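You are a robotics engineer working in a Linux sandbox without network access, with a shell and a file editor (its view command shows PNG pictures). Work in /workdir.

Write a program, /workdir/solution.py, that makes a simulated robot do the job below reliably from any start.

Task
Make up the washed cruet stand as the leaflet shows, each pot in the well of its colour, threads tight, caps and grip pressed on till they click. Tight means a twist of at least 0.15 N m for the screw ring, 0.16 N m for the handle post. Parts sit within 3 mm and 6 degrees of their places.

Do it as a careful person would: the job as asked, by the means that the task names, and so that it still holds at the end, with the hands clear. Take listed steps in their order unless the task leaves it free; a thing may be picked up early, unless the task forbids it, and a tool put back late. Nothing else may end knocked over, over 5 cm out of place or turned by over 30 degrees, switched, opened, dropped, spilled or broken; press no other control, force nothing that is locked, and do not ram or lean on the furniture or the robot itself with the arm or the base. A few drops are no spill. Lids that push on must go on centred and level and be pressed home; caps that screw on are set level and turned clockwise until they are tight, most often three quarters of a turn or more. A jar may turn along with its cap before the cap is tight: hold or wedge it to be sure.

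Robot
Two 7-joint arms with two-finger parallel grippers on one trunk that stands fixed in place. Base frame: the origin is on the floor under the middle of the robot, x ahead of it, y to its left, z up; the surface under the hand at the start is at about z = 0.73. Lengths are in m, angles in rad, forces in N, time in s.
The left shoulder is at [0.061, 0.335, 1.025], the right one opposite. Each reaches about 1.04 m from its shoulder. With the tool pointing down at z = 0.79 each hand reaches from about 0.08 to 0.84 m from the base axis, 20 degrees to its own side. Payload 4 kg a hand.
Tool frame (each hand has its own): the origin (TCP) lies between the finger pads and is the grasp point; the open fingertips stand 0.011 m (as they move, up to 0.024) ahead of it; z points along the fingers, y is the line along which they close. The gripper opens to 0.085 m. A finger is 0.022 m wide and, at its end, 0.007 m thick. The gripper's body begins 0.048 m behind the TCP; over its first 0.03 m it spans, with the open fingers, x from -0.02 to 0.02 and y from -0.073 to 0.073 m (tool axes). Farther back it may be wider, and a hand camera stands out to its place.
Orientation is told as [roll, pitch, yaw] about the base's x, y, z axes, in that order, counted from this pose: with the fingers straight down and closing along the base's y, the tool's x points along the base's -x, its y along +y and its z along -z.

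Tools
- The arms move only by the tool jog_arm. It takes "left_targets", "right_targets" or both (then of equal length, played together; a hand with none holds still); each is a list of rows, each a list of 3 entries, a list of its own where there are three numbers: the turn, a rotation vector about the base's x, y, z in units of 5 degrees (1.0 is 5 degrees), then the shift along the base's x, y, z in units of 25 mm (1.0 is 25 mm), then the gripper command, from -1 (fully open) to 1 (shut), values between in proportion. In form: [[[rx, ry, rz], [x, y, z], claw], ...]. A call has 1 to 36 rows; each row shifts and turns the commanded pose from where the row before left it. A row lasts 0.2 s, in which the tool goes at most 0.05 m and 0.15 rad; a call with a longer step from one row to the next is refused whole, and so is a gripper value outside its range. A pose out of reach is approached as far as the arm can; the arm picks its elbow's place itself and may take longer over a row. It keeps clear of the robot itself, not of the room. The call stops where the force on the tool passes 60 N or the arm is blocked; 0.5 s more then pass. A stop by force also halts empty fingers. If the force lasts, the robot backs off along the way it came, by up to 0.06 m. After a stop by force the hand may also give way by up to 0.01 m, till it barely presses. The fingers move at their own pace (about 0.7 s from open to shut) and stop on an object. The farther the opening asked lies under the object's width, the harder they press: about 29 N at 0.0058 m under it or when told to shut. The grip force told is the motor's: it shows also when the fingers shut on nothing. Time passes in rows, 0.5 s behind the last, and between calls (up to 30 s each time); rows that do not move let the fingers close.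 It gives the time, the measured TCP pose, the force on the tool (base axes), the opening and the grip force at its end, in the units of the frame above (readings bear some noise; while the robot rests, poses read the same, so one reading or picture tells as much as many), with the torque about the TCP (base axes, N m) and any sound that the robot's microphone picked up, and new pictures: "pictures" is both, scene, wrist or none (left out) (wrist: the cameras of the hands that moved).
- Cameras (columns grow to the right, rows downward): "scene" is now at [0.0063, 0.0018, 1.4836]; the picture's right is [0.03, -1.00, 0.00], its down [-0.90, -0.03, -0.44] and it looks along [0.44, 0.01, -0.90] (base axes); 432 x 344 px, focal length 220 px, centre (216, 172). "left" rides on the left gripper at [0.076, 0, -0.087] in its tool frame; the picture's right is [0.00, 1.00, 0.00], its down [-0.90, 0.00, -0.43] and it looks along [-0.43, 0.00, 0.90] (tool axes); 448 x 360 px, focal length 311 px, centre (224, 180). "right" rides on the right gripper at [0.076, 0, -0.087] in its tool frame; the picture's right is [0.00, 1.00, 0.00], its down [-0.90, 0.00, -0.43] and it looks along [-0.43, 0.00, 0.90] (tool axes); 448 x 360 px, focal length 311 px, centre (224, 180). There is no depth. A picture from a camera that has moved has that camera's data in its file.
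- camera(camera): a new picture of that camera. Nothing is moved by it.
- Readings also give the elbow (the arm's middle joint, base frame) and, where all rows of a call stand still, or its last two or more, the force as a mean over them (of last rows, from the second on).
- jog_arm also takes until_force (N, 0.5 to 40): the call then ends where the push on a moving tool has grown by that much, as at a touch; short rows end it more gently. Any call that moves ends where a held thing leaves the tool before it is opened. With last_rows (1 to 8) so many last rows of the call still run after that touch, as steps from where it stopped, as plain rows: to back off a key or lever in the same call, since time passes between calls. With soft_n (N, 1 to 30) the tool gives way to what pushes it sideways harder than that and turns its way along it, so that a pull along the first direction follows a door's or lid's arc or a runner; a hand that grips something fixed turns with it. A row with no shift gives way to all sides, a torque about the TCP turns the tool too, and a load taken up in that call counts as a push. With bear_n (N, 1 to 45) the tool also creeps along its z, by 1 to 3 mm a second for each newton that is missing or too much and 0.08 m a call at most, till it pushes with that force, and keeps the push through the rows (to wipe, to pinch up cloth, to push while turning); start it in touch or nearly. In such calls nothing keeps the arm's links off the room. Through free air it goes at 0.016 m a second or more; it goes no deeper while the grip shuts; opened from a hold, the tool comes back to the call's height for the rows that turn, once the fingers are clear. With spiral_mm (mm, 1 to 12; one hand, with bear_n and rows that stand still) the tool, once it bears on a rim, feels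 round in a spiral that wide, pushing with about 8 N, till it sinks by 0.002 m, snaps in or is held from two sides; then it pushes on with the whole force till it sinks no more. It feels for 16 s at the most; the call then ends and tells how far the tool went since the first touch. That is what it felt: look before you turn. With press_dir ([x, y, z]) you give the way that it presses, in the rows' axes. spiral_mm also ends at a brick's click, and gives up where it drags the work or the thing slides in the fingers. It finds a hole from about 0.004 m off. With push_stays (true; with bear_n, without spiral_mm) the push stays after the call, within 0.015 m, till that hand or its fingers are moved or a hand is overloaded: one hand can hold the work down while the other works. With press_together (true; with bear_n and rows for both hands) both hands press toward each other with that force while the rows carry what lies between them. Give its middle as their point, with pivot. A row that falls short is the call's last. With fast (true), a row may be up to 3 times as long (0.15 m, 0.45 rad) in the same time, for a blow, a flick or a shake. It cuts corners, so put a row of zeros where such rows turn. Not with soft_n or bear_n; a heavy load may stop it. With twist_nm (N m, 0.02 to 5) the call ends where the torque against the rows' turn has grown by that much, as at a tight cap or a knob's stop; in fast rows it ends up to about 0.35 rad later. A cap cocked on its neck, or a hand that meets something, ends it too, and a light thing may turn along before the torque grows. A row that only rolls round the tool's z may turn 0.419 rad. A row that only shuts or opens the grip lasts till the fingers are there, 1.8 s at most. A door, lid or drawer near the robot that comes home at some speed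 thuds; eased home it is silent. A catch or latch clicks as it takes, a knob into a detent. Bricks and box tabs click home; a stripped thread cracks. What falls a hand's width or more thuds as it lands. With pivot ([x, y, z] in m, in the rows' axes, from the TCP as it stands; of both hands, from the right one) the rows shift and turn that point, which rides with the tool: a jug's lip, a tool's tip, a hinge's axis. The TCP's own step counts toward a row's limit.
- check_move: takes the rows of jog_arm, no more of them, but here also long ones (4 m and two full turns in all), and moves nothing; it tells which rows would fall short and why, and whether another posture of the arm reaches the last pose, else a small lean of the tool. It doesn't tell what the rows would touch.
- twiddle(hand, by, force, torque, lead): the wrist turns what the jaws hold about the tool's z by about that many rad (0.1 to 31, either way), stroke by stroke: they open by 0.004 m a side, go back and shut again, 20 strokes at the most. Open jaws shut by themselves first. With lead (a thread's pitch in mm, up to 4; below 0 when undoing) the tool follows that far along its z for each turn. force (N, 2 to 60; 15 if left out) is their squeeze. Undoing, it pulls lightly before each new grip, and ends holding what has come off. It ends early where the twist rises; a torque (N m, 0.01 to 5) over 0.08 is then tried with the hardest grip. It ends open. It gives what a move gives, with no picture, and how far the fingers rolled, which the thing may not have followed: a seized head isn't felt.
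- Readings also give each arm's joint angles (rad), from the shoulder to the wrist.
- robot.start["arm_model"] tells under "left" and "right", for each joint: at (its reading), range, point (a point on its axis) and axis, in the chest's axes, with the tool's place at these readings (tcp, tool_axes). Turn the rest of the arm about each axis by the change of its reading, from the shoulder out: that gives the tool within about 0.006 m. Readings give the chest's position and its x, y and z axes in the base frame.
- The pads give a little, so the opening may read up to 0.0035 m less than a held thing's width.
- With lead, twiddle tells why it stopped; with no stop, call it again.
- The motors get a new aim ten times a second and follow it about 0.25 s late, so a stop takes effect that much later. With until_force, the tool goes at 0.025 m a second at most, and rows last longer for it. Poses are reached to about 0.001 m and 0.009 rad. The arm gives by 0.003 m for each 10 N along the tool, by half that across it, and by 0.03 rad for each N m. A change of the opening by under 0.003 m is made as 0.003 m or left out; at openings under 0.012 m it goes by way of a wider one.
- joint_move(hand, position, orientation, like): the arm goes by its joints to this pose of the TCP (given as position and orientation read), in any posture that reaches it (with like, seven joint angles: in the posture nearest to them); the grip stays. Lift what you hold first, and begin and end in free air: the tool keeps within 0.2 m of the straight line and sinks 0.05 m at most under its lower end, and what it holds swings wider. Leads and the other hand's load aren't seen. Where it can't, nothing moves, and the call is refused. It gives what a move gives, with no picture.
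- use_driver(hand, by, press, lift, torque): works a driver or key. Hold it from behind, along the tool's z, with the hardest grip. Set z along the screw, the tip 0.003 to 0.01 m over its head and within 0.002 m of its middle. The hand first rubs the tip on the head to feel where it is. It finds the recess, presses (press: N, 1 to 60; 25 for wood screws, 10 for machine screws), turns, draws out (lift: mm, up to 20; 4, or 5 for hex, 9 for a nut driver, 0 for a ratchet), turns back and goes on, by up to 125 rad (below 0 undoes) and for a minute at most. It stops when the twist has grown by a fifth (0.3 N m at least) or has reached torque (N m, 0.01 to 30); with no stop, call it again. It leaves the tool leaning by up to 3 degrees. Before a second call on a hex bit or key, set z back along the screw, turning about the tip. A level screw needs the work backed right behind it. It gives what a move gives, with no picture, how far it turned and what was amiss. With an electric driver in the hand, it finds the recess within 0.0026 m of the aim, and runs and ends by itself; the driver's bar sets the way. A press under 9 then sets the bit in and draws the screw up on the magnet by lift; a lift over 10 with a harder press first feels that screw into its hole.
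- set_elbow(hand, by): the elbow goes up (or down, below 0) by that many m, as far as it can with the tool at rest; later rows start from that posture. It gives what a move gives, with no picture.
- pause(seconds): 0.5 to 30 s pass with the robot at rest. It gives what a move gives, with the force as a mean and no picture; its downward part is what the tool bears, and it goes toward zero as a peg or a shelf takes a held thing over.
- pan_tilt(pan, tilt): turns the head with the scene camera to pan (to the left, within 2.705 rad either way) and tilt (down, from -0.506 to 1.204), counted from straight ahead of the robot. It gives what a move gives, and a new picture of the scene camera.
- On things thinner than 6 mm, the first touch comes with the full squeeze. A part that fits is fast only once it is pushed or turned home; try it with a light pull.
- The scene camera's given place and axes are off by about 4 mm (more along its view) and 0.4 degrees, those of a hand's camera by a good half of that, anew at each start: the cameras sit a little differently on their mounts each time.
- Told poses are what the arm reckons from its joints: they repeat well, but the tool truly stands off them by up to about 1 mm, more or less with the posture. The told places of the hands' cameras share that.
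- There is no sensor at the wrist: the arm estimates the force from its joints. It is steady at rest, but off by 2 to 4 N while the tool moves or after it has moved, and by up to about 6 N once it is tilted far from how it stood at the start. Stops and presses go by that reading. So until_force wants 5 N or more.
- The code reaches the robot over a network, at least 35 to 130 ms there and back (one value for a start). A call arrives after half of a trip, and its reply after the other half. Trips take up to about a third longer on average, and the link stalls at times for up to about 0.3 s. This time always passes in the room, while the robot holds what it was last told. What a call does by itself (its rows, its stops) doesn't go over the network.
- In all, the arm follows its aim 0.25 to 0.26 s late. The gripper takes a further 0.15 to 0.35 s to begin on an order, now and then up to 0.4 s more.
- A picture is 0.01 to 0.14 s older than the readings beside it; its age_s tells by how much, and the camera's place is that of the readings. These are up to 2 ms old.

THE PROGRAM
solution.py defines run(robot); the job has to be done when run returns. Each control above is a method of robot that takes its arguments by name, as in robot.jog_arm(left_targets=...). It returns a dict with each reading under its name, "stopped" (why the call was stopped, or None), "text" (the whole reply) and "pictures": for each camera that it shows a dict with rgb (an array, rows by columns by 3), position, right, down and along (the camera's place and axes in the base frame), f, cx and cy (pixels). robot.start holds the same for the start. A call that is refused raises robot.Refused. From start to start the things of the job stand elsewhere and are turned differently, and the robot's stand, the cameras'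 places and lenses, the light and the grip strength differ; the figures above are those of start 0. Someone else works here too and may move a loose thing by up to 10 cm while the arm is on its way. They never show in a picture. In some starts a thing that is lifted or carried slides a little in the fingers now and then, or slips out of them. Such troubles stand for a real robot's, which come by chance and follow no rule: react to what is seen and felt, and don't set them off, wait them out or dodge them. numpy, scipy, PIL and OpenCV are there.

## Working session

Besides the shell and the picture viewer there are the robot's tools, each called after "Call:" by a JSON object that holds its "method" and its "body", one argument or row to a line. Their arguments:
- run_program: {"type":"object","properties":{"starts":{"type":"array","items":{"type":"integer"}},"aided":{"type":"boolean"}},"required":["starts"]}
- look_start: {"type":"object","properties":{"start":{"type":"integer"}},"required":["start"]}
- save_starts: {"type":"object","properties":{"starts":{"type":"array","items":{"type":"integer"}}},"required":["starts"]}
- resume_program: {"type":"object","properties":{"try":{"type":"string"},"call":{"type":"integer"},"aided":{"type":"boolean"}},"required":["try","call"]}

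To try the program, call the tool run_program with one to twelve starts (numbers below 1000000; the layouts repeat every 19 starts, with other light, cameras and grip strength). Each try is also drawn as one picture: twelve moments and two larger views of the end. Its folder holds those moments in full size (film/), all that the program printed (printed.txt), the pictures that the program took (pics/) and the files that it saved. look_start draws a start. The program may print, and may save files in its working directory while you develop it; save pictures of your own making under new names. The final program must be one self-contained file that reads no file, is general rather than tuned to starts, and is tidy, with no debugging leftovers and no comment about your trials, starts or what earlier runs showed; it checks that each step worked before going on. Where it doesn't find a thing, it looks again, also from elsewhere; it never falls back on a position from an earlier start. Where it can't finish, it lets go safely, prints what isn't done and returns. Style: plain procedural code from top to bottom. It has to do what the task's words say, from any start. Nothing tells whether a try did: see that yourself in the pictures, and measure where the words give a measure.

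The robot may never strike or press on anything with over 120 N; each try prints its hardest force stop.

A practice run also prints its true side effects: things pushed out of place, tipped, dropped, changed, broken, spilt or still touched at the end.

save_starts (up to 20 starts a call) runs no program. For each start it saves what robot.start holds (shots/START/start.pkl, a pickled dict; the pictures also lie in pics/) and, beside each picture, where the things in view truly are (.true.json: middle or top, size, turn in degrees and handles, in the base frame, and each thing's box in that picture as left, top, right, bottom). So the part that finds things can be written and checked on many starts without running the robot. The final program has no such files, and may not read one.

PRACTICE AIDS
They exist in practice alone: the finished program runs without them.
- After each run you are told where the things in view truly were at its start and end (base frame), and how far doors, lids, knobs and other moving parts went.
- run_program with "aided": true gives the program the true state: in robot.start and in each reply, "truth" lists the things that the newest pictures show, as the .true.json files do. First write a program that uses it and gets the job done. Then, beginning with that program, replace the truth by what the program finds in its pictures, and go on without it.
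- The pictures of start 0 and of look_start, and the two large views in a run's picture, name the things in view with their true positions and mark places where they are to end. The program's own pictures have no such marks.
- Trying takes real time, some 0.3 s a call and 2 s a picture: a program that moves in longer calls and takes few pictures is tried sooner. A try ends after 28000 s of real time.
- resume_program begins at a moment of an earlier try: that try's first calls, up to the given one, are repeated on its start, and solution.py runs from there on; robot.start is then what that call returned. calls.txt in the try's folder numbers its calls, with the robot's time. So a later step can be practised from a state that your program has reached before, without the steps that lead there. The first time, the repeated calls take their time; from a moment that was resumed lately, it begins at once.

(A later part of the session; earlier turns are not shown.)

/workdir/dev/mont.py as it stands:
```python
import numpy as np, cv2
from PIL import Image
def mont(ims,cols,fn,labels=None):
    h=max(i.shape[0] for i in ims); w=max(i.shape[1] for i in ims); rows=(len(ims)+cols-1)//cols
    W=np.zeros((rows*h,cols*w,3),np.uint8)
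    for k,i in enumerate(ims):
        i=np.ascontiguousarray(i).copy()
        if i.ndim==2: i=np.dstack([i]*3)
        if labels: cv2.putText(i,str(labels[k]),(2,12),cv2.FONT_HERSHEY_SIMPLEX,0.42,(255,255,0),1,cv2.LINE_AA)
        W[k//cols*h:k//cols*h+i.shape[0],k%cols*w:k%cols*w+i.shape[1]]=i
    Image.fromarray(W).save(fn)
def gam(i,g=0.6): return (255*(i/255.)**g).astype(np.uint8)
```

Call:
{"method": "run_program", "body": {
  "starts": [162,163,164,165,166,167,168,169,170,171,172,173]
}}

```text
start 162: the program ran to its end; ended at 1160 s after 390 calls; force stops 0; side effects: none; picture: runs/035_start162/film.png
truly, at the start (base frame, m): cruet tray middle [0.52, -0.01, 0.755], turned -90.0 degrees; brown cruet middle [0.435, 0.193, 0.783], turned -144.0 degrees; pourer middle [0.671, 0.372, 0.754], turned 96.0 degrees; green cruet middle [0.637, 0.233, 0.783], turned -87.0 degrees; pourer middle [0.483, 0.311, 0.754], turned -70.0 degrees; white shaker middle [0.439, -0.201, 0.771], turned -84.0 degrees; sifter middle [0.372, -0.081, 0.745], turned -140.0 degrees; blue shaker middle [0.343, -0.15, 0.771], turned -26.0 degrees; sifter middle [0.526, -0.419, 0.745], turned -50.0 degrees; red chilli pot middle [0.563, 0.393, 0.76], turned 141.0 degrees; steel liner middle [0.379, 0.119, 0.764], turned 78.0 degrees; red lid middle [0.438, 0.398, 0.752], turned -70.0 degrees; yellow toothpick pot middle [0.469, -0.459, 0.768], turned -112.0 degrees; dust cap middle [0.365, 0.239, 0.757], turned 88.0 degrees; dust cap middle [0.535, 0.212, 0.757], turned 77.0 degrees; screw ring middle [0.385, -0.421, 0.748], turned -81.0 degrees
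truly, at the end (base frame, m): cruet tray middle [0.521, -0.009, 0.755], turned -90.0 degrees; brown cruet middle [0.563, 0.076, 0.801], turned -145.0 degrees; green cruet middle [0.561, -0.095, 0.801], turned -88.0 degrees; white shaker middle [0.482, 0.1, 0.789], turned -15.0 degrees; blue shaker middle [0.482, 0.03, 0.789], turned 18.0 degrees; red chilli pot middle [0.481, -0.112, 0.778], turned 173.0 degrees; steel liner middle [0.481, -0.113, 0.787], turned 77.0 degrees; red lid middle [0.481, -0.113, 0.82], turned -120.0 degrees; yellow toothpick pot middle [0.481, -0.039, 0.786], turned -102.0 degrees; dust cap middle [0.563, 0.076, 0.855], turned 88.0 degrees; dust cap middle [0.561, -0.095, 0.855], turned 47.0 degrees; screw ring middle [0.482, 0.1, 0.823], turned -22.0 degrees; screw ring middle [0.482, 0.03, 0.823], turned 85.0 degrees; yellow cap middle [0.481, -0.039, 0.814], turned 147.0 degrees; handle post middle [0.561, -0.01, 0.83], turned -79.0 degrees; wooden grip middle [0.561, -0.01, 0.91], turned 168.0 degrees
the cruet stand is made up

start 163: the program ran to its end; ended at 1403 s after 461 calls; force stops 0; side effects: none; picture: runs/035_start163/film.png
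truly, at the start (base frame, m): cruet tray middle [0.62, -0.01, 0.755], turned -90.0 degrees; brown cruet middle [0.475, 0.05, 0.783], turned 53.0 degrees; pourer middle [0.772, 0.32, 0.754], turned 80.0 degrees; green cruet middle [0.631, 0.522, 0.753], turned 179.0 degrees; white shaker middle [0.69, -0.455, 0.771], turned 128.0 degrees; sifter middle [0.677, -0.265, 0.745], turned -172.0 degrees; blue shaker middle [0.458, -0.106, 0.771], turned 48.0 degrees; sifter middle [0.635, -0.361, 0.745], turned 21.0 degrees; red chilli pot middle [0.734, 0.403, 0.76], turned 151.0 degrees; steel liner middle [0.741, 0.217, 0.764], turned 76.0 degrees; red lid middle [0.691, 0.305, 0.752], turned 39.0 degrees; yellow toothpick pot middle [0.766, -0.084, 0.768], turned -137.0 degrees; dust cap middle [0.575, 0.216, 0.757], turned 37.0 degrees; dust cap middle [0.756, 0.083, 0.757], turned -78.0 degrees; screw ring middle [0.479, -0.24, 0.748], turned 116.0 degrees; screw ring middle [0.619, -0.479, 0.745], turned 171.0 degrees
truly, at the end (base frame, m): cruet tray middle [0.622, -0.008, 0.755], turned -90.0 degrees; brown cruet middle [0.663, 0.077, 0.801], turned 54.0 degrees; green cruet middle [0.662, -0.093, 0.801], turned -28.0 degrees; white shaker middle [0.582, 0.101, 0.789], turned -128.0 degrees; blue shaker middle [0.582, 0.031, 0.789], turned 81.0 degrees; red chilli pot middle [0.582, -0.113, 0.778], turned 87.0 degrees; steel liner middle [0.582, -0.112, 0.787], turned 46.0 degrees; red lid middle [0.582, -0.111, 0.82], turned -2.0 degrees; yellow toothpick pot middle [0.582, -0.038, 0.786], turned -100.0 degrees; dust cap middle [0.663, 0.077, 0.855], turned 38.0 degrees; dust cap middle [0.662, -0.093, 0.855], turned -81.0 degrees; screw ring middle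 [0.582, 0.031, 0.823], turned 168.0 degrees; screw ring middle [0.582, 0.101, 0.823], turned -113.0 degrees; yellow cap middle [0.582, -0.038, 0.814], turned -167.0 degrees; handle post middle [0.662, -0.008, 0.83], turned -87.0 degrees; wooden grip middle [0.662, -0.008, 0.91], turned 29.0 degrees
the cruet stand is made up

start 164: the program ran to its end; ended at 1158 s after 392 calls; force stops 0; side effects: none; picture: runs/035_start164/film.png
truly, at the start (base frame, m): cruet tray middle [0.47, -0.01, 0.755], turned -90.0 degrees; brown cruet middle [0.603, -0.009, 0.783], turned 113.0 degrees; green cruet middle [0.407, 0.284, 0.783], turned -88.0 degrees; pourer middle [0.544, 0.194, 0.754], turned -16.0 degrees; white shaker middle [0.377, -0.323, 0.771], turned 34.0 degrees; sifter middle [0.323, -0.389, 0.745], turned 149.0 degrees; blue shaker middle [0.608, -0.16, 0.771], turned -37.0 degrees; sifter middle [0.498, -0.214, 0.745], turned -112.0 degrees; red chilli pot middle [0.552, 0.438, 0.76], turned -25.0 degrees; steel liner middle [0.408, 0.463, 0.761], turned 146.0 degrees; red lid middle [0.32, 0.376, 0.752], turned -113.0 degrees; yellow toothpick pot middle [0.584, -0.397, 0.768], turned -73.0 degrees; dust cap middle [0.486, 0.289, 0.757], turned 179.0 degrees; dust cap middle [0.299, -0.038, 0.757], turned 158.0 degrees; screw ring middle [0.458, -0.442, 0.748], turned 159.0 degrees; screw ring middle [0.614, -0.274, 0.748], turned -95.0 degrees
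truly, at the end (base frame, m): cruet tray middle [0.471, -0.01, 0.755], turned -90.0 degrees; brown cruet middle [0.512, 0.076, 0.801], turned 112.0 degrees; green cruet middle [0.51, -0.095, 0.801], turned -87.0 degrees; white shaker middle [0.431, 0.1, 0.789], turned 99.0 degrees; blue shaker middle [0.431, 0.03, 0.789], turned 31.0 degrees; sifter middle [0.431, 0.029, 0.822], turned -45.0 degrees; red chilli pot middle [0.431, -0.114, 0.778], turned -15.0 degrees; steel liner middle [0.431, -0.113, 0.787], turned 110.0 degrees; red lid middle [0.431, -0.113, 0.82], turned -110.0 degrees; yellow toothpick pot middle [0.431, -0.039, 0.786], turned -53.0 degrees; dust cap middle [0.512, 0.076, 0.855], turned 149.0 degrees; dust cap middle [0.51, -0.095, 0.855], turned 158.0 degrees; screw ring middle [0.431, 0.1, 0.823], turned -145.0 degrees; screw ring middle [0.431, 0.03, 0.823], turned -39.0 degrees; yellow cap middle [0.431, -0.039, 0.814], turned -147.0 degrees; handle post middle [0.511, -0.01, 0.83], turned -88.0 degrees
trouble: the pourer needs another hold
the cruet stand is made up

start 165: the program ran to its end; ended at 1321 s after 449 calls; force stops 0; side effects: none; picture: runs/035_start165/film.png
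truly, at the start (base frame, m): cruet tray middle [0.443, -0.038, 0.755], turned 93.0 degrees; brown cruet middle [0.532, 0.169, 0.783], turned -14.0 degrees; pourer middle [0.322, 0.134, 0.754], turned -66.0 degrees; green cruet middle [0.387, 0.457, 0.753], turned 5.0 degrees; pourer middle [0.272, 0.0, 0.754], turned 124.0 degrees; white shaker middle [0.557, -0.466, 0.771], turned 62.0 degrees; sifter middle [0.284, -0.152, 0.745], turned -155.0 degrees; blue shaker middle [0.424, -0.51, 0.771], turned 1.0 degrees; sifter middle [0.276, -0.455, 0.745], turned 97.0 degrees; red chilli pot middle [0.481, 0.274, 0.76], turned 9.0 degrees; steel liner middle [0.347, 0.326, 0.764], turned 104.0 degrees; red lid middle [0.333, 0.237, 0.752], turned 69.0 degrees; yellow toothpick pot middle [0.443, -0.275, 0.768], turned 19.0 degrees; dust cap middle [0.251, 0.154, 0.757], turned 36.0 degrees; dust cap middle [0.241, 0.243, 0.757], turned 89.0 degrees; screw ring middle [0.585, -0.391, 0.745], turned 178.0 degrees
truly, at the end (base frame, m): cruet tray middle [0.442, -0.038, 0.755], turned 93.0 degrees; brown cruet middle [0.406, -0.126, 0.801], turned -16.0 degrees; green cruet middle [0.397, 0.044, 0.801], turned -127.0 degrees; white shaker middle [0.489, -0.143, 0.789], turned 133.0 degrees; sifter middle [0.485, -0.073, 0.822], turned -70.0 degrees; blue shaker middle [0.485, -0.073, 0.789], turned 70.0 degrees; sifter middle [0.489, -0.143, 0.822], turned -165.0 degrees; red chilli pot middle [0.477, 0.068, 0.778], turned 9.0 degrees; red lid middle [0.477, 0.068, 0.82], turned 69.0 degrees; yellow toothpick pot middle [0.481, -0.007, 0.786], turned 98.0 degrees; dust cap middle [0.397, 0.044, 0.855], turned 37.0 degrees; dust cap middle [0.406, -0.126, 0.855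], turned 80.0 degrees; screw ring middle [0.489, -0.143, 0.823], turned -161.0 degrees; screw ring middle [0.485, -0.073, 0.823], turned -114.0 degrees; yellow cap middle [0.481, -0.007, 0.814], turned 61.0 degrees; handle post middle [0.403, -0.04, 0.83], turned -87.0 degrees
trouble: the toothpick pot needs another hold
trouble: the sifter needs another hold
the cruet stand is made up

start 166: the program ran to its end; ended at 1479 s after 490 calls; force stops 0; side effects: none; picture: runs/035_start166/film.png
truly, at the start (base frame, m): cruet tray middle [0.556, -0.138, 0.755], turned -77.0 degrees; brown cruet middle [0.74, 0.475, 0.753], turned 0.0 degrees; green cruet middle [0.589, 0.298, 0.783], turned 26.0 degrees; pourer middle [0.782, 0.183, 0.741], turned -148.0 degrees; white shaker middle [0.659, -0.488, 0.771], turned 166.0 degrees; sifter middle [0.398, -0.005, 0.745], turned 2.0 degrees; blue shaker middle [0.702, -0.373, 0.771], turned -173.0 degrees; sifter middle [0.718, -0.239, 0.745], turned -24.0 degrees; red chilli pot middle [0.579, 0.137, 0.76], turned 130.0 degrees; steel liner middle [0.436, 0.23, 0.764], turned -166.0 degrees; red lid middle [0.662, 0.196, 0.752], turned 81.0 degrees; yellow toothpick pot middle [0.603, -0.373, 0.768], turned -26.0 degrees; dust cap middle [0.401, 0.109, 0.757], turned 13.0 degrees; dust cap middle [0.464, 0.131, 0.757], turned 140.0 degrees; screw ring middle [0.396, -0.066, 0.748], turned -67.0 degrees; screw ring middle [0.391, -0.152, 0.748], turned 14.0 degrees
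truly, at the end (base frame, m): cruet tray middle [0.557, -0.138, 0.755], turned -77.0 degrees; brown cruet middle [0.579, -0.046, 0.801], turned -13.0 degrees; green cruet middle [0.614, -0.212, 0.801], turned 26.0 degrees; white shaker middle [0.495, -0.04, 0.789], turned -122.0 degrees; blue shaker middle [0.51, -0.108, 0.789], turned -68.0 degrees; red chilli pot middle [0.541, -0.247, 0.778], turned 170.0 degrees; red lid middle [0.541, -0.247, 0.82], turned 81.0 degrees; dust cap middle [0.579, -0.046, 0.855], turned 12.0 degrees; dust cap middle [0.614, -0.212, 0.855], turned 140.0 degrees; screw ring middle [0.51, -0.108, 0.823], turned -14.0 degrees; screw ring middle [0.495, -0.04, 0.823], turned 85.0 degrees; yellow cap middle [0.525, -0.175, 0.814], turned -129.0 degrees; handle post middle [0.596, -0.129, 0.83], turned -91.0 degrees; wooden grip middle [0.596, -0.129, 0.91], turned 88.0 degrees
trouble: the cruet needs another hold
trouble: the pourer needs another hold
the cruet stand is made up

start 167: the program ran to its end; ended at 1027 s after 337 calls; force stops 0; side effects: cruet sifter1 on the floor; picture: runs/035_start167/film.png
truly, at the start (base frame, m): cruet tray middle [0.42, 0.19, 0.755], turned -90.0 degrees; brown cruet middle [0.534, 0.4, 0.783], turned -94.0 degrees; pourer middle [0.233, 0.534, 0.754], turned -173.0 degrees; green cruet middle [0.503, 0.529, 0.783], turned 83.0 degrees; pourer middle [0.306, 0.248, 0.754], turned 114.0 degrees; white shaker middle [0.437, -0.092, 0.771], turned 73.0 degrees; sifter middle [0.282, 0.084, 0.745], turned 74.0 degrees; blue shaker middle [0.353, -0.064, 0.771], turned -46.0 degrees; sifter middle [0.27, -0.179, 0.745], turned -32.0 degrees; red chilli pot middle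 [0.549, 0.248, 0.76], turned -130.0 degrees; steel liner middle [0.37, 0.623, 0.764], turned 6.0 degrees; red lid middle [0.424, 0.412, 0.752], turned -173.0 degrees; yellow toothpick pot middle [0.536, 0.126, 0.768], turned -68.0 degrees; dust cap middle [0.57, 0.569, 0.757], turned 171.0 degrees; dust cap middle [0.352, 0.495, 0.757], turned -176.0 degrees; screw ring middle [0.41, -0.243, 0.748], turned 39.0 degrees
truly, at the end (base frame, m): cruet tray middle [0.42, 0.189, 0.755], turned -90.0 degrees; brown cruet middle [0.461, 0.274, 0.801], turned -94.0 degrees; pourer middle [0.461, 0.274, 0.852], turned 166.0 degrees; green cruet middle [0.459, 0.104, 0.801], turned 83.0 degrees; pourer middle [0.459, 0.103, 0.852], turned 96.0 degrees; white shaker middle [0.381, 0.298, 0.789], turned 83.0 degrees; sifter middle [0.381, 0.228, 0.822], turned 74.0 degrees; blue shaker middle [0.381, 0.229, 0.789], turned -50.0 degrees; red chilli pot middle [0.38, 0.086, 0.778], turned -130.0 degrees; steel liner middle [0.38, 0.085, 0.787], turned 6.0 degrees; red lid middle [0.424, 0.412, 0.752], turned -173.0 degrees; yellow toothpick pot middle [0.38, 0.159, 0.786], turned -29.0 degrees; dust cap middle [0.57, 0.569, 0.757], turned 171.0 degrees; dust cap middle [0.352, 0.495, 0.757], turned -176.0 degrees; screw ring middle [0.41, -0.243, 0.748], turned 39.0 degrees; screw ring middle [0.487, -0.24, 0.748], turned -38.0 degrees
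trouble: the left hand was stopped: stopped in row 19 (left hand): the held thing left the tool; the commanded pose is now the measured one
trouble: neither hand has room to take the sifter
trouble: neither hand has room to take the sifter
trouble: neither hand has room to take the sifter
trouble: neither hand has room to take the sifter
trouble: neither hand has room to take the sifter
trouble: neither hand has room to take the sifter
trouble: neither hand has room to take the sifter
trouble: neither hand has room to take the sifter
trouble: neither hand has room to take the sifter
trouble: neither hand has room to take the sifter
trouble: neither hand has room to take the sifter
trouble: neither hand has room to take the sifter
trouble: neither hand has room to take the sifter
trouble: neither hand has room to take the sifter
trouble: neither hand has room to take the sifter
not done: the steel sifter for the white spot
not done: the black ring for the blue spot
not done: the black ring for the white spot
not done: the red dust cap for the green spot
not done: the red dust cap for the brown spot
not done: the brown grip for the stud spot
not done: the red lid for the red spot
not done: the yellow cap for the yellow spot

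start 168: the program ran to its end; ended at 1399 s after 444 calls; force stops 0; side effects: none; picture: runs/035_start168/film.png
truly, at the start (base frame, m): cruet tray middle [0.57, 0.14, 0.755], turned -90.0 degrees; brown cruet middle [0.698, 0.188, 0.783], turned 50.0 degrees; green cruet middle [0.533, 0.506, 0.783], turned 174.0 degrees; white shaker middle [0.689, 0.05, 0.771], turned 165.0 degrees; sifter middle [0.554, -0.263, 0.745], turned 37.0 degrees; blue shaker middle [0.394, -0.192, 0.771], turned 115.0 degrees; sifter middle [0.486, -0.292, 0.745], turned -54.0 degrees; red chilli pot middle [0.57, 0.418, 0.76], turned -150.0 degrees; steel liner middle [0.412, 0.245, 0.764], turned -85.0 degrees; red lid middle [0.488, 0.59, 0.752], turned 3.0 degrees; yellow toothpick pot middle [0.713, -0.021, 0.768], turned 33.0 degrees; dust cap middle [0.381, 0.549, 0.757], turned 51.0 degrees; dust cap middle [0.543, 0.584, 0.757], turned 176.0 degrees; screw ring middle [0.641, -0.258, 0.748], turned 13.0 degrees; screw ring middle [0.547, -0.324, 0.747], turned -180.0 degrees; yellow cap middle [0.437, -0.125, 0.745], turned 154.0 degrees
truly, at the end (base frame, m): cruet tray middle [0.571, 0.14, 0.755], turned -90.0 degrees; brown cruet middle [0.61, 0.225, 0.801], turned 50.0 degrees; green cruet middle [0.611, 0.055, 0.801], turned 164.0 degrees; white shaker middle [0.532, 0.249, 0.789], turned -93.0 degrees; blue shaker middle [0.532, 0.179, 0.789], turned -79.0 degrees; sifter middle [0.532, 0.178, 0.822], turned 79.0 degrees; red chilli pot middle [0.531, 0.037, 0.778], turned -150.0 degrees; steel liner middle [0.531, 0.037, 0.787], turned -85.0 degrees; red lid middle [0.531, 0.037, 0.82], turned 3.0 degrees; yellow toothpick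 pot middle [0.531, 0.11, 0.786], turned 30.0 degrees; dust cap middle [0.61, 0.225, 0.855], turned 51.0 degrees; dust cap middle [0.611, 0.055, 0.855], turned 176.0 degrees; screw ring middle [0.532, 0.179, 0.823], turned 176.0 degrees; screw ring middle [0.532, 0.249, 0.823], turned 161.0 degrees; yellow cap middle [0.531, 0.11, 0.814], turned -136.0 degrees; handle post middle [0.611, 0.14, 0.83], turned -79.0 degrees
trouble: the sifter has been moved
trouble: the fingertips slid off the ring
the cruet stand is made up

start 169: the program ran to its end; ended at 1465 s after 486 calls; force stops 0; side effects: none; picture: runs/035_start169/film.png
truly, at the start (base frame, m): cruet tray middle [0.47, 0.04, 0.755], turned -90.0 degrees; brown cruet middle [0.6, 0.235, 0.783], turned 151.0 degrees; green cruet middle [0.587, 0.356, 0.783], turned 34.0 degrees; pourer middle [0.38, 0.316, 0.754], turned 130.0 degrees; white shaker middle [0.563, -0.272, 0.771], turned 73.0 degrees; sifter middle [0.623, -0.313, 0.745], turned 44.0 degrees; blue shaker middle [0.678, -0.209, 0.75], turned -87.0 degrees; sifter middle [0.339, -0.074, 0.745], turned -128.0 degrees; red chilli pot middle [0.385, 0.496, 0.76], turned 152.0 degrees; steel liner middle [0.611, 0.513, 0.761], turned 41.0 degrees; red lid middle [0.378, 0.411, 0.752], turned 77.0 degrees; yellow toothpick pot middle [0.356, -0.404, 0.768], turned -81.0 degrees; dust cap middle [0.602, 0.073, 0.757], turned -143.0 degrees; dust cap middle [0.615, 0.158, 0.757], turned -151.0 degrees; screw ring middle [0.294, 0.068, 0.748], turned -13.0 degrees; screw ring middle [0.466, -0.265, 0.748], turned 153.0 degrees
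truly, at the end (base frame, m): cruet tray middle [0.471, 0.04, 0.755], turned -91.0 degrees; brown cruet middle [0.512, 0.125, 0.801], turned 151.0 degrees; green cruet middle [0.509, -0.046, 0.801], turned 34.0 degrees; white shaker middle [0.433, 0.15, 0.789], turned 97.0 degrees; blue shaker middle [0.431, 0.08, 0.789], turned -9.0 degrees; red chilli pot middle [0.431, -0.064, 0.778], turned 91.0 degrees; steel liner middle [0.431, -0.064, 0.787], turned 174.0 degrees; red lid middle [0.431, -0.063, 0.82], turned 83.0 degrees; yellow toothpick pot middle [0.431, 0.011, 0.786], turned -62.0 degrees; dust cap middle [0.509, -0.046, 0.855], turned -138.0 degrees; dust cap middle [0.512, 0.125, 0.855], turned -151.0 degrees; screw ring middle [0.431, 0.08, 0.823], turned 41.0 degrees; screw ring middle [0.433, 0.15, 0.823], turned -164.0 degrees; yellow cap middle [0.431, 0.011, 0.814], turned -13.0 degrees; handle post middle [0.511, 0.04, 0.83], turned -91.0 degrees; wooden grip middle [0.511, 0.04, 0.91], turned -123.0 degrees
trouble: the right hand was stopped: stopped in row 5 (right hand): the held thing left the tool; the commanded pose is now the measured one
trouble: the left hand was stopped: stopped in row 7 (left hand): the held thing left the tool; the commanded pose is now the measured one
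trouble: the ring needs another hold
the cruet stand is made up

start 170: the program ran to its end; ended at 1343 s after 463 calls; force stops 0; side effects: none; picture: runs/035_start170/film.png
truly, at the start (base frame, m): cruet tray middle [0.42, -0.06, 0.755], turned -90.0 degrees; brown cruet middle [0.547, 0.142, 0.783], turned 37.0 degrees; green cruet middle [0.565, 0.236, 0.783], turned 35.0 degrees; white shaker middle [0.379, -0.507, 0.771], turned 111.0 degrees; sifter middle [0.232, -0.214, 0.745], turned 4.0 degrees; blue shaker middle [0.481, -0.312, 0.771], turned -169.0 degrees; sifter middle [0.263, -0.146, 0.745], turned 51.0 degrees; red chilli pot middle [0.459, 0.134, 0.76], turned -67.0 degrees; steel liner middle [0.237, 0.221, 0.764], turned 141.0 degrees; red lid middle [0.265, 0.064, 0.752], turned -14.0 degrees; yellow toothpick pot middle [0.44, -0.256, 0.768], turned -173.0 degrees; dust cap middle [0.238, 0.438, 0.747], turned 7.0 degrees; dust cap middle [0.246, 0.309, 0.757], turned 140.0 degrees; screw ring middle [0.299, -0.043, 0.748], turned 126.0 degrees; screw ring middle [0.583, -0.329, 0.746], turned 117.0 degrees; yellow cap middle [0.488, -0.512, 0.745], turned -178.0 degrees
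truly, at the end (base frame, m): cruet tray middle [0.421, -0.06, 0.755], turned -90.0 degrees; brown cruet middle [0.461, 0.024, 0.801], turned 37.0 degrees; green cruet middle [0.46, -0.146, 0.801], turned 35.0 degrees; white shaker middle [0.381, 0.049, 0.789], turned 170.0 degrees; sifter middle [0.381, 0.049, 0.822], turned 61.0 degrees; blue shaker middle [0.382, -0.022, 0.789], turned -113.0 degrees; sifter middle [0.382, -0.022, 0.822], turned 115.0 degrees; red chilli pot middle [0.381, -0.163, 0.778], turned -37.0 degrees; steel liner middle [0.382, -0.163, 0.787], turned 140.0 degrees; red lid middle [0.382, -0.164, 0.82], turned -15.0 degrees; yellow toothpick pot middle [0.381, -0.09, 0.786], turned 178.0 degrees; dust cap middle [0.461, 0.024, 0.855], turned -146.0 degrees; dust cap middle [0.46, -0.146, 0.855], turned 139.0 degrees; screw ring middle [0.382, -0.022, 0.823], turned -169.0 degrees; screw ring middle [0.381, 0.049, 0.823], turned -153.0 degrees; yellow cap middle [0.381, -0.09, 0.814], turned -65.0 degrees
trouble: the dust cap needs another hold
the cruet stand is made up

start 171: the program ran to its end; ended at 1353 s after 445 calls; force stops 0; side effects: none; picture: runs/035_start171/film.png
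truly, at the start (base frame, m): cruet tray middle [0.47, -0.01, 0.755], turned -90.0 degrees; brown cruet middle [0.326, 0.097, 0.783], turned -77.0 degrees; pourer middle [0.51, 0.257, 0.754], turned -16.0 degrees; green cruet middle [0.368, 0.298, 0.783], turned -173.0 degrees; pourer middle [0.427, 0.436, 0.754], turned 38.0 degrees; white shaker middle [0.667, -0.353, 0.75], turned 86.0 degrees; sifter middle [0.347, -0.209, 0.745], turned -110.0 degrees; blue shaker middle [0.301, -0.309, 0.771], turned -134.0 degrees; sifter middle [0.632, -0.412, 0.742], turned -39.0 degrees; red chilli pot middle [0.514, 0.44, 0.76], turned 0.0 degrees; steel liner middle [0.539, 0.197, 0.764], turned 94.0 degrees; red lid middle [0.349, 0.461, 0.749], turned -16.0 degrees; yellow toothpick pot middle [0.366, -0.312, 0.768], turned -85.0 degrees; dust cap middle [0.598, 0.395, 0.757], turned 85.0 degrees; dust cap middle [0.283, 0.398, 0.757], turned -118.0 degrees; screw ring middle [0.283, -0.231, 0.748], turned 131.0 degrees
truly, at the end (base frame, m): cruet tray middle [0.471, -0.01, 0.755], turned -90.0 degrees; brown cruet middle [0.511, 0.074, 0.801], turned -77.0 degrees; green cruet middle [0.511, -0.095, 0.801], turned -173.0 degrees; white shaker middle [0.431, 0.099, 0.789], turned -156.0 degrees; blue shaker middle [0.432, 0.028, 0.789], turned -80.0 degrees; red chilli pot middle [0.431, -0.114, 0.778], turned 1.0 degrees; steel liner middle [0.43, -0.114, 0.787], turned 95.0 degrees; red lid middle [0.43, -0.113, 0.82], turned -51.0 degrees; yellow toothpick pot middle [0.43, -0.04, 0.786], turned -85.0 degrees; dust cap middle [0.511, -0.095, 0.855], turned 85.0 degrees; dust cap middle [0.511, 0.074, 0.855], turned -123.0 degrees; screw ring middle [0.432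, 0.028, 0.823], turned -147.0 degrees; screw ring middle [0.431, 0.099, 0.823], turned 60.0 degrees; yellow cap middle [0.43, -0.04, 0.814], turned 51.0 degrees; handle post middle [0.511, -0.01, 0.83], turned -88.0 degrees; wooden grip middle [0.511, -0.01, 0.91], turned -148.0 degrees
trouble: the sifter needs another hold
the cruet stand is made up

start 172: the program ran to its end; ended at 1510 s after 501 calls; force stops 0; side effects: none; picture: runs/035_start172/film.png
truly, at the start (base frame, m): cruet tray middle [0.624, -0.025, 0.755], turned -75.0 degrees; brown cruet middle [0.502, 0.272, 0.783], turned 67.0 degrees; pourer middle [0.609, 0.237, 0.754], turned 95.0 degrees; green cruet middle [0.671, 0.231, 0.783], turned 119.0 degrees; pourer middle [0.395, 0.252, 0.754], turned -178.0 degrees; white shaker middle [0.425, -0.125, 0.771], turned -114.0 degrees; sifter middle [0.382, -0.239, 0.745], turned 167.0 degrees; blue shaker middle [0.391, -0.368, 0.771], turned -162.0 degrees; sifter middle [0.481, -0.24, 0.745], turned 12.0 degrees; red chilli pot middle [0.722, 0.393, 0.76], turned -171.0 degrees; steel liner middle [0.674, 0.306, 0.764], turned 113.0 degrees; red lid middle [0.495, 0.445, 0.752], turned 33.0 degrees; yellow toothpick pot middle [0.635, -0.464, 0.768], turned -39.0 degrees; dust cap middle [0.615, 0.437, 0.757], turned -90.0 degrees; dust cap middle [0.416, 0.081, 0.757], turned 43.0 degrees; screw ring middle [0.649, -0.29, 0.748], turned 51.0 degrees
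truly, at the end (base frame, m): cruet tray middle [0.625, -0.025, 0.755], turned -75.0 degrees; brown cruet middle [0.643, 0.067, 0.801], turned 67.0 degrees; green cruet middle [0.685, -0.097, 0.801], turned 118.0 degrees; white shaker middle [0.559, 0.07, 0.789], turned -32.0 degrees; blue shaker middle [0.577, 0.003, 0.789], turned -46.0 degrees; red chilli pot middle [0.613, -0.135, 0.778], turned 89.0 degrees; red lid middle [0.612, -0.135, 0.82], turned -38.0 degrees; yellow toothpick pot middle [0.594, -0.064, 0.786], turned -40.0 degrees; dust cap middle [0.643, 0.067, 0.855], turned -120.0 degrees; dust cap middle [0.685, -0.097, 0.855], turned 43.0 degrees; screw ring middle [0.577, 0.003, 0.823], turned 136.0 degrees; screw ring middle [0.559, 0.07, 0.823], turned 60.0 degrees; yellow cap middle [0.594, -0.064, 0.814], turned 157.0 degrees; handle post middle [0.663, -0.015, 0.83], turned -90.0 degrees; wooden grip middle [0.663, -0.015, 0.91], turned -145.0 degrees
trouble: the cruet needs another hold
trouble: the hand has no room at the seat of the grip
trouble: the hand has no room at the seat of the grip
trouble: the hand has no room at the seat of the grip
trouble: the hand has no room at the seat of the grip
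the cruet stand is made up

start 173: the program ran to its end; ended at 1157 s after 384 calls; force stops 0; side effects: none; picture: runs/035_start173/film.png
truly, at the start (base frame, m): cruet tray middle [0.479, -0.069, 0.755], turned -95.0 degrees; brown cruet middle [0.578, 0.203, 0.783], turned -14.0 degrees; pourer middle [0.569, 0.134, 0.754], turned 143.0 degrees; green cruet middle [0.47, 0.397, 0.783], turned -85.0 degrees; pourer middle [0.482, 0.34, 0.754], turned -78.0 degrees; white shaker middle [0.5, -0.444, 0.771], turned -113.0 degrees; sifter middle [0.386, -0.516, 0.745], turned -34.0 degrees; blue shaker middle [0.602, -0.467, 0.771], turned -19.0 degrees; sifter middle [0.622, -0.287, 0.745], turned -4.0 degrees; red chilli pot middle [0.569, 0.356, 0.76], turned -84.0 degrees; steel liner middle [0.317, 0.388, 0.764], turned 74.0 degrees; red lid middle [0.351, 0.289, 0.752], turned 143.0 degrees; yellow toothpick pot middle [0.612, -0.112, 0.768], turned 36.0 degrees; dust cap middle [0.519, 0.132, 0.757], turned -174.0 degrees; dust cap middle [0.293, 0.138, 0.757], turned 105.0 degrees; screw ring middle [0.327, -0.123, 0.748], turned -131.0 degrees
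truly, at the end (base frame, m): cruet tray middle [0.48, -0.068, 0.755], turned -95.0 degrees; brown cruet middle [0.527, 0.012, 0.801], turned -14.0 degrees; green cruet middle [0.513, -0.156, 0.801], turned -79.0 degrees; white shaker middle [0.45, 0.043, 0.789], turned -48.0 degrees; blue shaker middle [0.445, -0.027, 0.789], turned 35.0 degrees; sifter middle [0.445, -0.027, 0.822], turned 86.0 degrees; red chilli pot middle [0.432, -0.169, 0.778], turned -84.0 degrees; steel liner middle [0.432, -0.168, 0.787], turned 74.0 degrees; red lid middle [0.432, -0.168, 0.82], turned 142.0 degrees; yellow toothpick pot middle [0.439, -0.095, 0.786], turned 48.0 degrees; dust cap middle [0.513, -0.156, 0.855], turned -173.0 degrees; dust cap middle [0.527, 0.012, 0.855], turned 105.0 degrees; screw ring middle [0.445, -0.027, 0.823], turned -79.0 degrees; screw ring middle [0.45, 0.043, 0.823], turned 143.0 degrees; yellow cap middle [0.439, -0.095, 0.814], turned 168.0 degrees; handle post middle [0.52, -0.072, 0.83], turned -85.0 degrees
the cruet stand is made up
```

```bash
cd /workdir; rm -f view/*.png; cat dev/poses.py dev/strip.py dev/ends.py; ls runs/035_start167 runs/035_start167/pics | head -20; ls runs/035_start167/pics | wc -l; tail -75 runs/035_start167/calls.txt | cut -c1-160
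```

```text
# poses.py RUN from to : tool poses of a clean run, from the cameras' data
import sys,glob,os
from lib import *
def cam(f):
    j=json.load(open(f)); return j
def toolpose(j):
    A=np.array([j[k] for k in('right','down','along')])
    C=np.array([(0,1,0),(-LENS_ALONG[2],0,LENS_ALONG[0]),LENS_ALONG]); R=A.T@C
    return np.array(j['position'])-R@LENS,R
if __name__=='__main__':
    run,a,b=sys.argv[1],int(sys.argv[2]),int(sys.argv[3])
    calls=[l.split() for l in open(f'/workdir/runs/{run}/calls.txt')]
    for f in sorted(glob.glob(f'/workdir/runs/{run}/pics/*t.json')):
        n=int(os.path.basename(f).split('_')[0])
        if a<=n<=b:
            j=cam(f); p,R=toolpose(j)
            print(os.path.basename(f)[:-5],j.get('time'),np.round(p,4),'yaw %.0f lean %.1f'%(np.degrees(np.arctan2(-R[1,0],-R[0,0])),np.degrees(np.arccos(min(1,-R[2,2])))))
# strip.py RUN name... : montage of a clean run's pictures
import sys
from lib import *
run=sys.argv[1]
ims=[gam(cv2.imread(f'/workdir/runs/{run}/pics/{n}.png'),.7) for n in sys.argv[2:]]
for im,n in zip(ims,sys.argv[2:]): cv2.putText(im,n,(5,15),0,.5,(0,255,255))
while len(ims)%3: ims.append(np.zeros_like(ims[0]))
cv2.imwrite('/workdir/view/a.png',np.vstack([np.hstack(ims[k:k+3]) for k in range(0,len(ims),3)]))
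import sys,glob,cv2,numpy as np
sys.path.insert(0,'/workdir/dev')
from mont import mont,gam
ims=[];L=[]
for d in sorted(g for a in sys.argv[1:] for g in glob.glob(f'runs/{a}*')):
    im=cv2.imread(sorted(glob.glob(d+'/film/*.png'))[-1])[...,::-1]; h,w=im.shape[:2]
    c=im[int(.22*h):int(.72*h),int(.15*w):int(.85*w)]
    ims.append(gam(cv2.resize(c,(440,250),interpolation=cv2.INTER_CUBIC),.8)); L.append(d[5:])
mont(ims,3,'view/ends.png',L)
runs/035_start167:
calls.txt
film
film.png
pics
printed.txt
solution.py

runs/035_start167/pics:
000_left.json
000_left.png
000_right.json
000_right.png
000_scene.json
000_scene.png
004_scene.json
004_scene.png
005_left.json
005_left.png
007_left.json
280
263 809.1 s jog_arm
264 813.0 s jog_arm
265 817.3 s joint_move
266 818.0 s jog_arm
267 819.8 s jog_arm
268 823.3 s joint_move
269 824.3 s jog_arm
270 825.5 s jog_arm
271 835.1 s joint_move
272 836.0 s jog_arm
273 840.4 s jog_arm
274 844.4 s joint_move
275 845.1 s jog_arm
276 846.9 s jog_arm
277 848.6 s jog_arm
278 851.3 s jog_arm
279 854.7 s jog_arm
280 855.7 s jog_arm
281 858.5 s joint_move
282 859.5 s jog_arm
283 862.1 s jog_arm
284 864.6 s jog_arm
285 866.4 s jog_arm
286 869.0 s jog_arm
287 870.9 s jog_arm
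288 873.0 s jog_arm
289 876.0 s jog_arm
290 878.2 s jog_arm
291 879.2 s jog_arm
292 881.9 s joint_move
293 882.9 s jog_arm
294 886.5 s jog_arm
295 889.2 s jog_arm
296 891.8 s jog_arm
297 901.1 s jog_arm
298 902.1 s jog_arm
299 905.1 s joint_move
300 906.2 s jog_arm
301 907.2 s jog_arm
302 914.8 s joint_move
303 915.9 s jog_arm
304 919.1 s jog_arm
305 922.4 s joint_move
306 923.1 s jog_arm
307 924.9 s jog_arm
308 928.2 s joint_move
309 929.3 s jog_arm
310 930.3 s jog_arm
311 939.0 s joint_move
312 939.9 s jog_arm
313 943.0 s jog_arm
314 946.7 s joint_move
315 947.4 s jog_arm
316 949.0 s jog_arm
317 951.6 s jog_arm
318 953.8 s jog_arm
319 957.5 s jog_arm
320 960.1 s jog_arm
321 961.1 s jog_arm
322 964.0 s joint_move
323 964.9 s jog_arm
324 966.7 s jog_arm
325 968.9 s jog_arm
326 971.3 s jog_arm
327 973.9 s jog_arm
328 975.7 s jog_arm
329 978.7 s jog_arm
330 981.5 s jog_arm
331 984.7 s jog_arm
332 987.4 s jog_arm
333 988.4 s jog_arm
334 991.3 s joint_move
335 992.3 s jog_arm
336 994.5 s jog_arm
337 1027.2 s jog_arm
```

View /workdir/runs/035_start167/film.png

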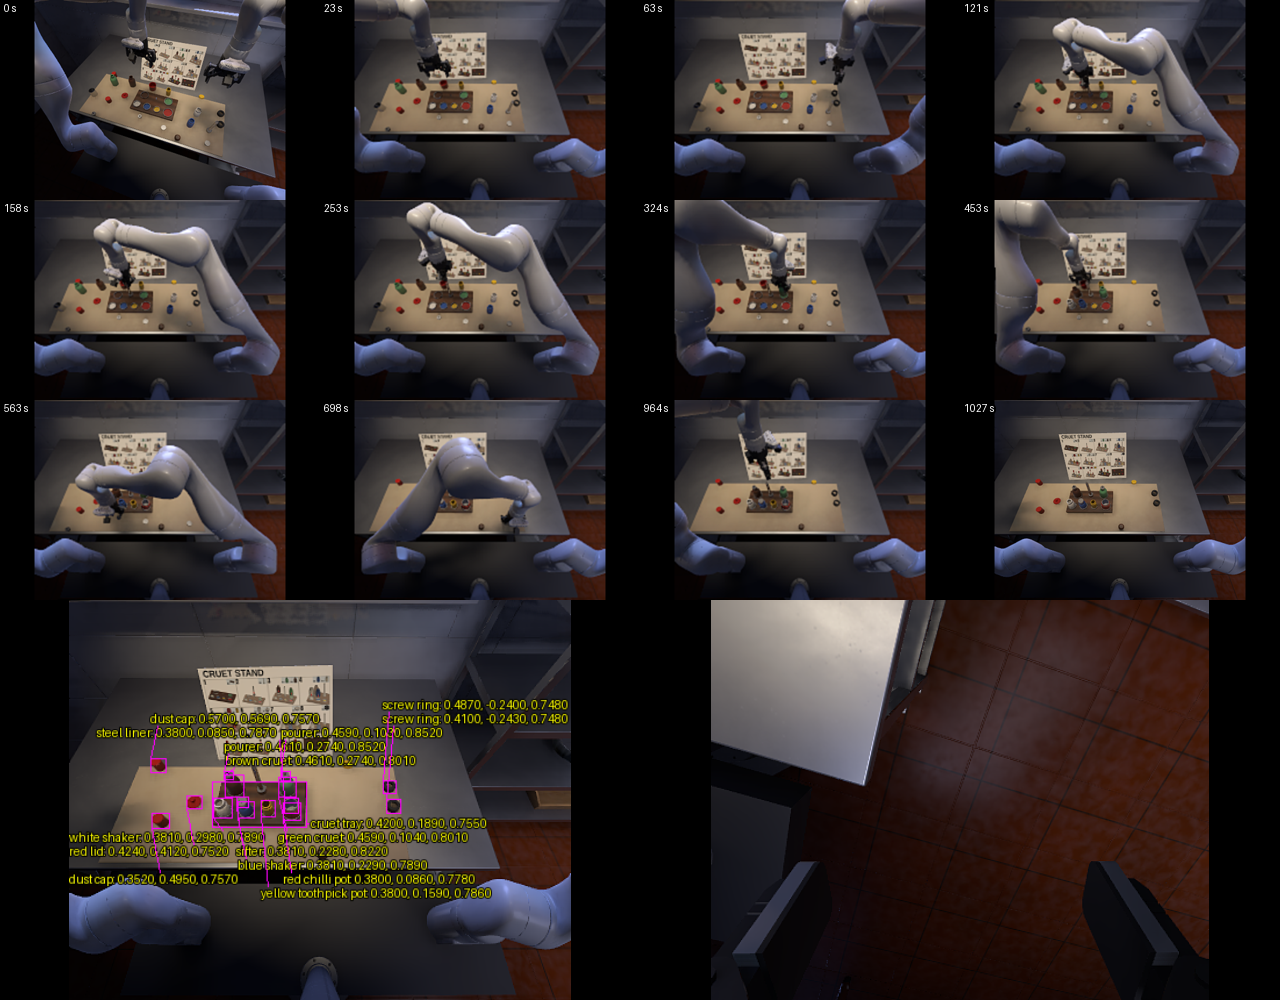

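```bash
cd /workdir; python3 dev/poses.py 035_start167 215 337 | cut -c1-120; sed -n 225,262p runs/035_start167/calls.txt | tr '\n' ';'
```

```text
216_right None [0.4606 0.1031 0.988 ] yaw -20 lean 0.5
217_right None [0.4617 0.1032 0.8935] yaw -20 lean 0.6
225_right None [0.4617 0.1021 0.9414] yaw -21 lean 0.7
230_left None [0.2291 0.5322 0.9475] yaw -50 lean 0.6
231_left None [0.2321 0.5332 0.8145] yaw -50 lean 0.0
234_left None [0.4613 0.2743 0.9851] yaw -70 lean 0.4
235_left None [0.4604 0.2738 0.8899] yaw -70 lean 0.0
242_left None [0.4597 0.2735 0.9405] yaw -70 lean 0.5
244_right None [0.2821 0.0815 0.9487] yaw -140 lean 0.7
245_right None [0.2831 0.0814 0.7989] yaw -140 lean 0.8
248_right None [0.3803 0.2262 0.9844] yaw -140 lean 0.4
249_right None [0.3815 0.2267 0.8654] yaw -140 lean 0.9
256_right None [0.3815 0.2276 0.9038] yaw -140 lean 0.0
259_left None [ 0.2691 -0.1806  0.9465] yaw 0 lean 0.7
262_left None [ 0.2704 -0.1802  0.9465] yaw -0 lean 0.5
263_left None [ 0.2688 -0.1806  0.7947] yaw -0 lean 0.5
267_left None [0.3804 0.2978 0.9823] yaw 60 lean 0.5
270_left None [0.3952 0.2559 0.9468] yaw 110 lean 0.4
271_left None [0.405  0.3355 0.9469] yaw -124 lean 0.7
274_left None [0.4056 0.3349 0.9476] yaw -124 lean 0.6
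275_left None [0.3845 0.8181 0.9783] yaw -120 lean 0.0
276_left None [0.5366 0.515  0.9781] yaw -98 lean 0.9
277_left None [0.423  0.3161 0.9783] yaw -88 lean 0.7
278_left None [0.3497 0.2624 0.9782] yaw -177 lean 0.8
279_left None [0.3895 0.2033 0.9778] yaw 82 lean 0.0
281_left None [0.3454 0.2927 0.9788] yaw 84 lean 0.4
282_left None [0.3967 0.5199 0.9783] yaw 112 lean 0.1
285_right None [ 0.29   -0.3447  0.9804] yaw 54 lean 0.7
286_right None [ 0.5318 -0.2208  0.9802] yaw 89 lean 0.3
288_right None [0.2727 0.1458 0.9804] yaw 14 lean 0.7
291_right None [0.2728 0.1458 0.9796] yaw 14 lean 0.3
292_right None [0.4394 0.2264 0.9795] yaw 170 lean 0.7
293_right None [0.499  0.181  0.9809] yaw -131 lean 1.0
294_right None [0.2696 0.0075 0.9803] yaw -88 lean 0.5
296_right None [ 0.3757 -0.221   0.981 ] yaw -120 lean 0.9
299_right None [ 0.376  -0.2205  0.9795] yaw -120 lean 0.7
303_left None [0.7546 0.6599 0.9467] yaw 175 lean 48.7
306_left None [0.7938 0.5576 0.9465] yaw -133 lean 48.9
313_right None [ 0.7725 -0.3352  0.9485] yaw -150 lean 48.8
316_right None [ 0.7641 -0.2263  0.9483] yaw 159 lean 48.7
320_left None [0.2943 0.6903 0.978 ] yaw -67 lean 0.7
321_left None [0.3453 0.5716 0.9789] yaw -73 lean 0.0
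322_left None [0.3115 0.2425 0.9786] yaw -110 lean 0.6
323_left None [0.4709 0.201  0.979 ] yaw 152 lean 0.6
326_left None [0.4708 0.2008 0.9785] yaw 152 lean 0.4
327_left None [0.4174 0.1788 0.9784] yaw 91 lean 0.5
329_left None [0.3991 0.4603 0.9784] yaw 106 lean 0.8
330_left None [0.41   0.5027 0.9782] yaw 79 lean 0.8
332_right None [ 0.3472 -0.4312  0.9801] yaw 70 lean 0.4
333_right None [ 0.4075 -0.2605  0.98  ] yaw 94 lean 0.4
334_right None [0.4246 0.1303 0.9799] yaw 123 lean 0.4
335_right None [0.3846 0.0803 0.9802] yaw 166 lean 0.0
225 700.1 s jog_arm;226 704.3 s jog_arm;227 705.5 s jog_arm;228 707.5 s jog_arm;229 709.9 s jog_arm;230 714.1 s jog_arm;231 715.1 s jog_arm;232 718.3 s joint_move;233 719.2 s jog_arm;234 723.9 s jog_arm;235 726.8 s jog_arm;236 729.0 s jog_arm;237 732.2 s jog_arm;238 735.9 s jog_arm;239 737.5 s jog_arm;240 739.7 s jog_arm;241 741.4 s jog_arm;242 743.2 s jog_arm;243 745.7 s jog_arm;244 748.3 s jog_arm;245 756.2 s jog_arm;246 756.9 s jog_arm;247 758.7 s jog_arm;248 763.4 s joint_move;249 764.4 s jog_arm;250 770.4 s jog_arm;251 773.0 s jog_arm;252 775.9 s jog_arm;253 778.3 s jog_arm;254 779.3 s jog_arm;255 782.0 s joint_move;256 783.0 s jog_arm;257 793.5 s jog_arm;258 794.5 s jog_arm;259 797.7 s joint_move;260 798.6 s jog_arm;261 799.7 s jog_arm;262 808.2 s joint_move;
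```

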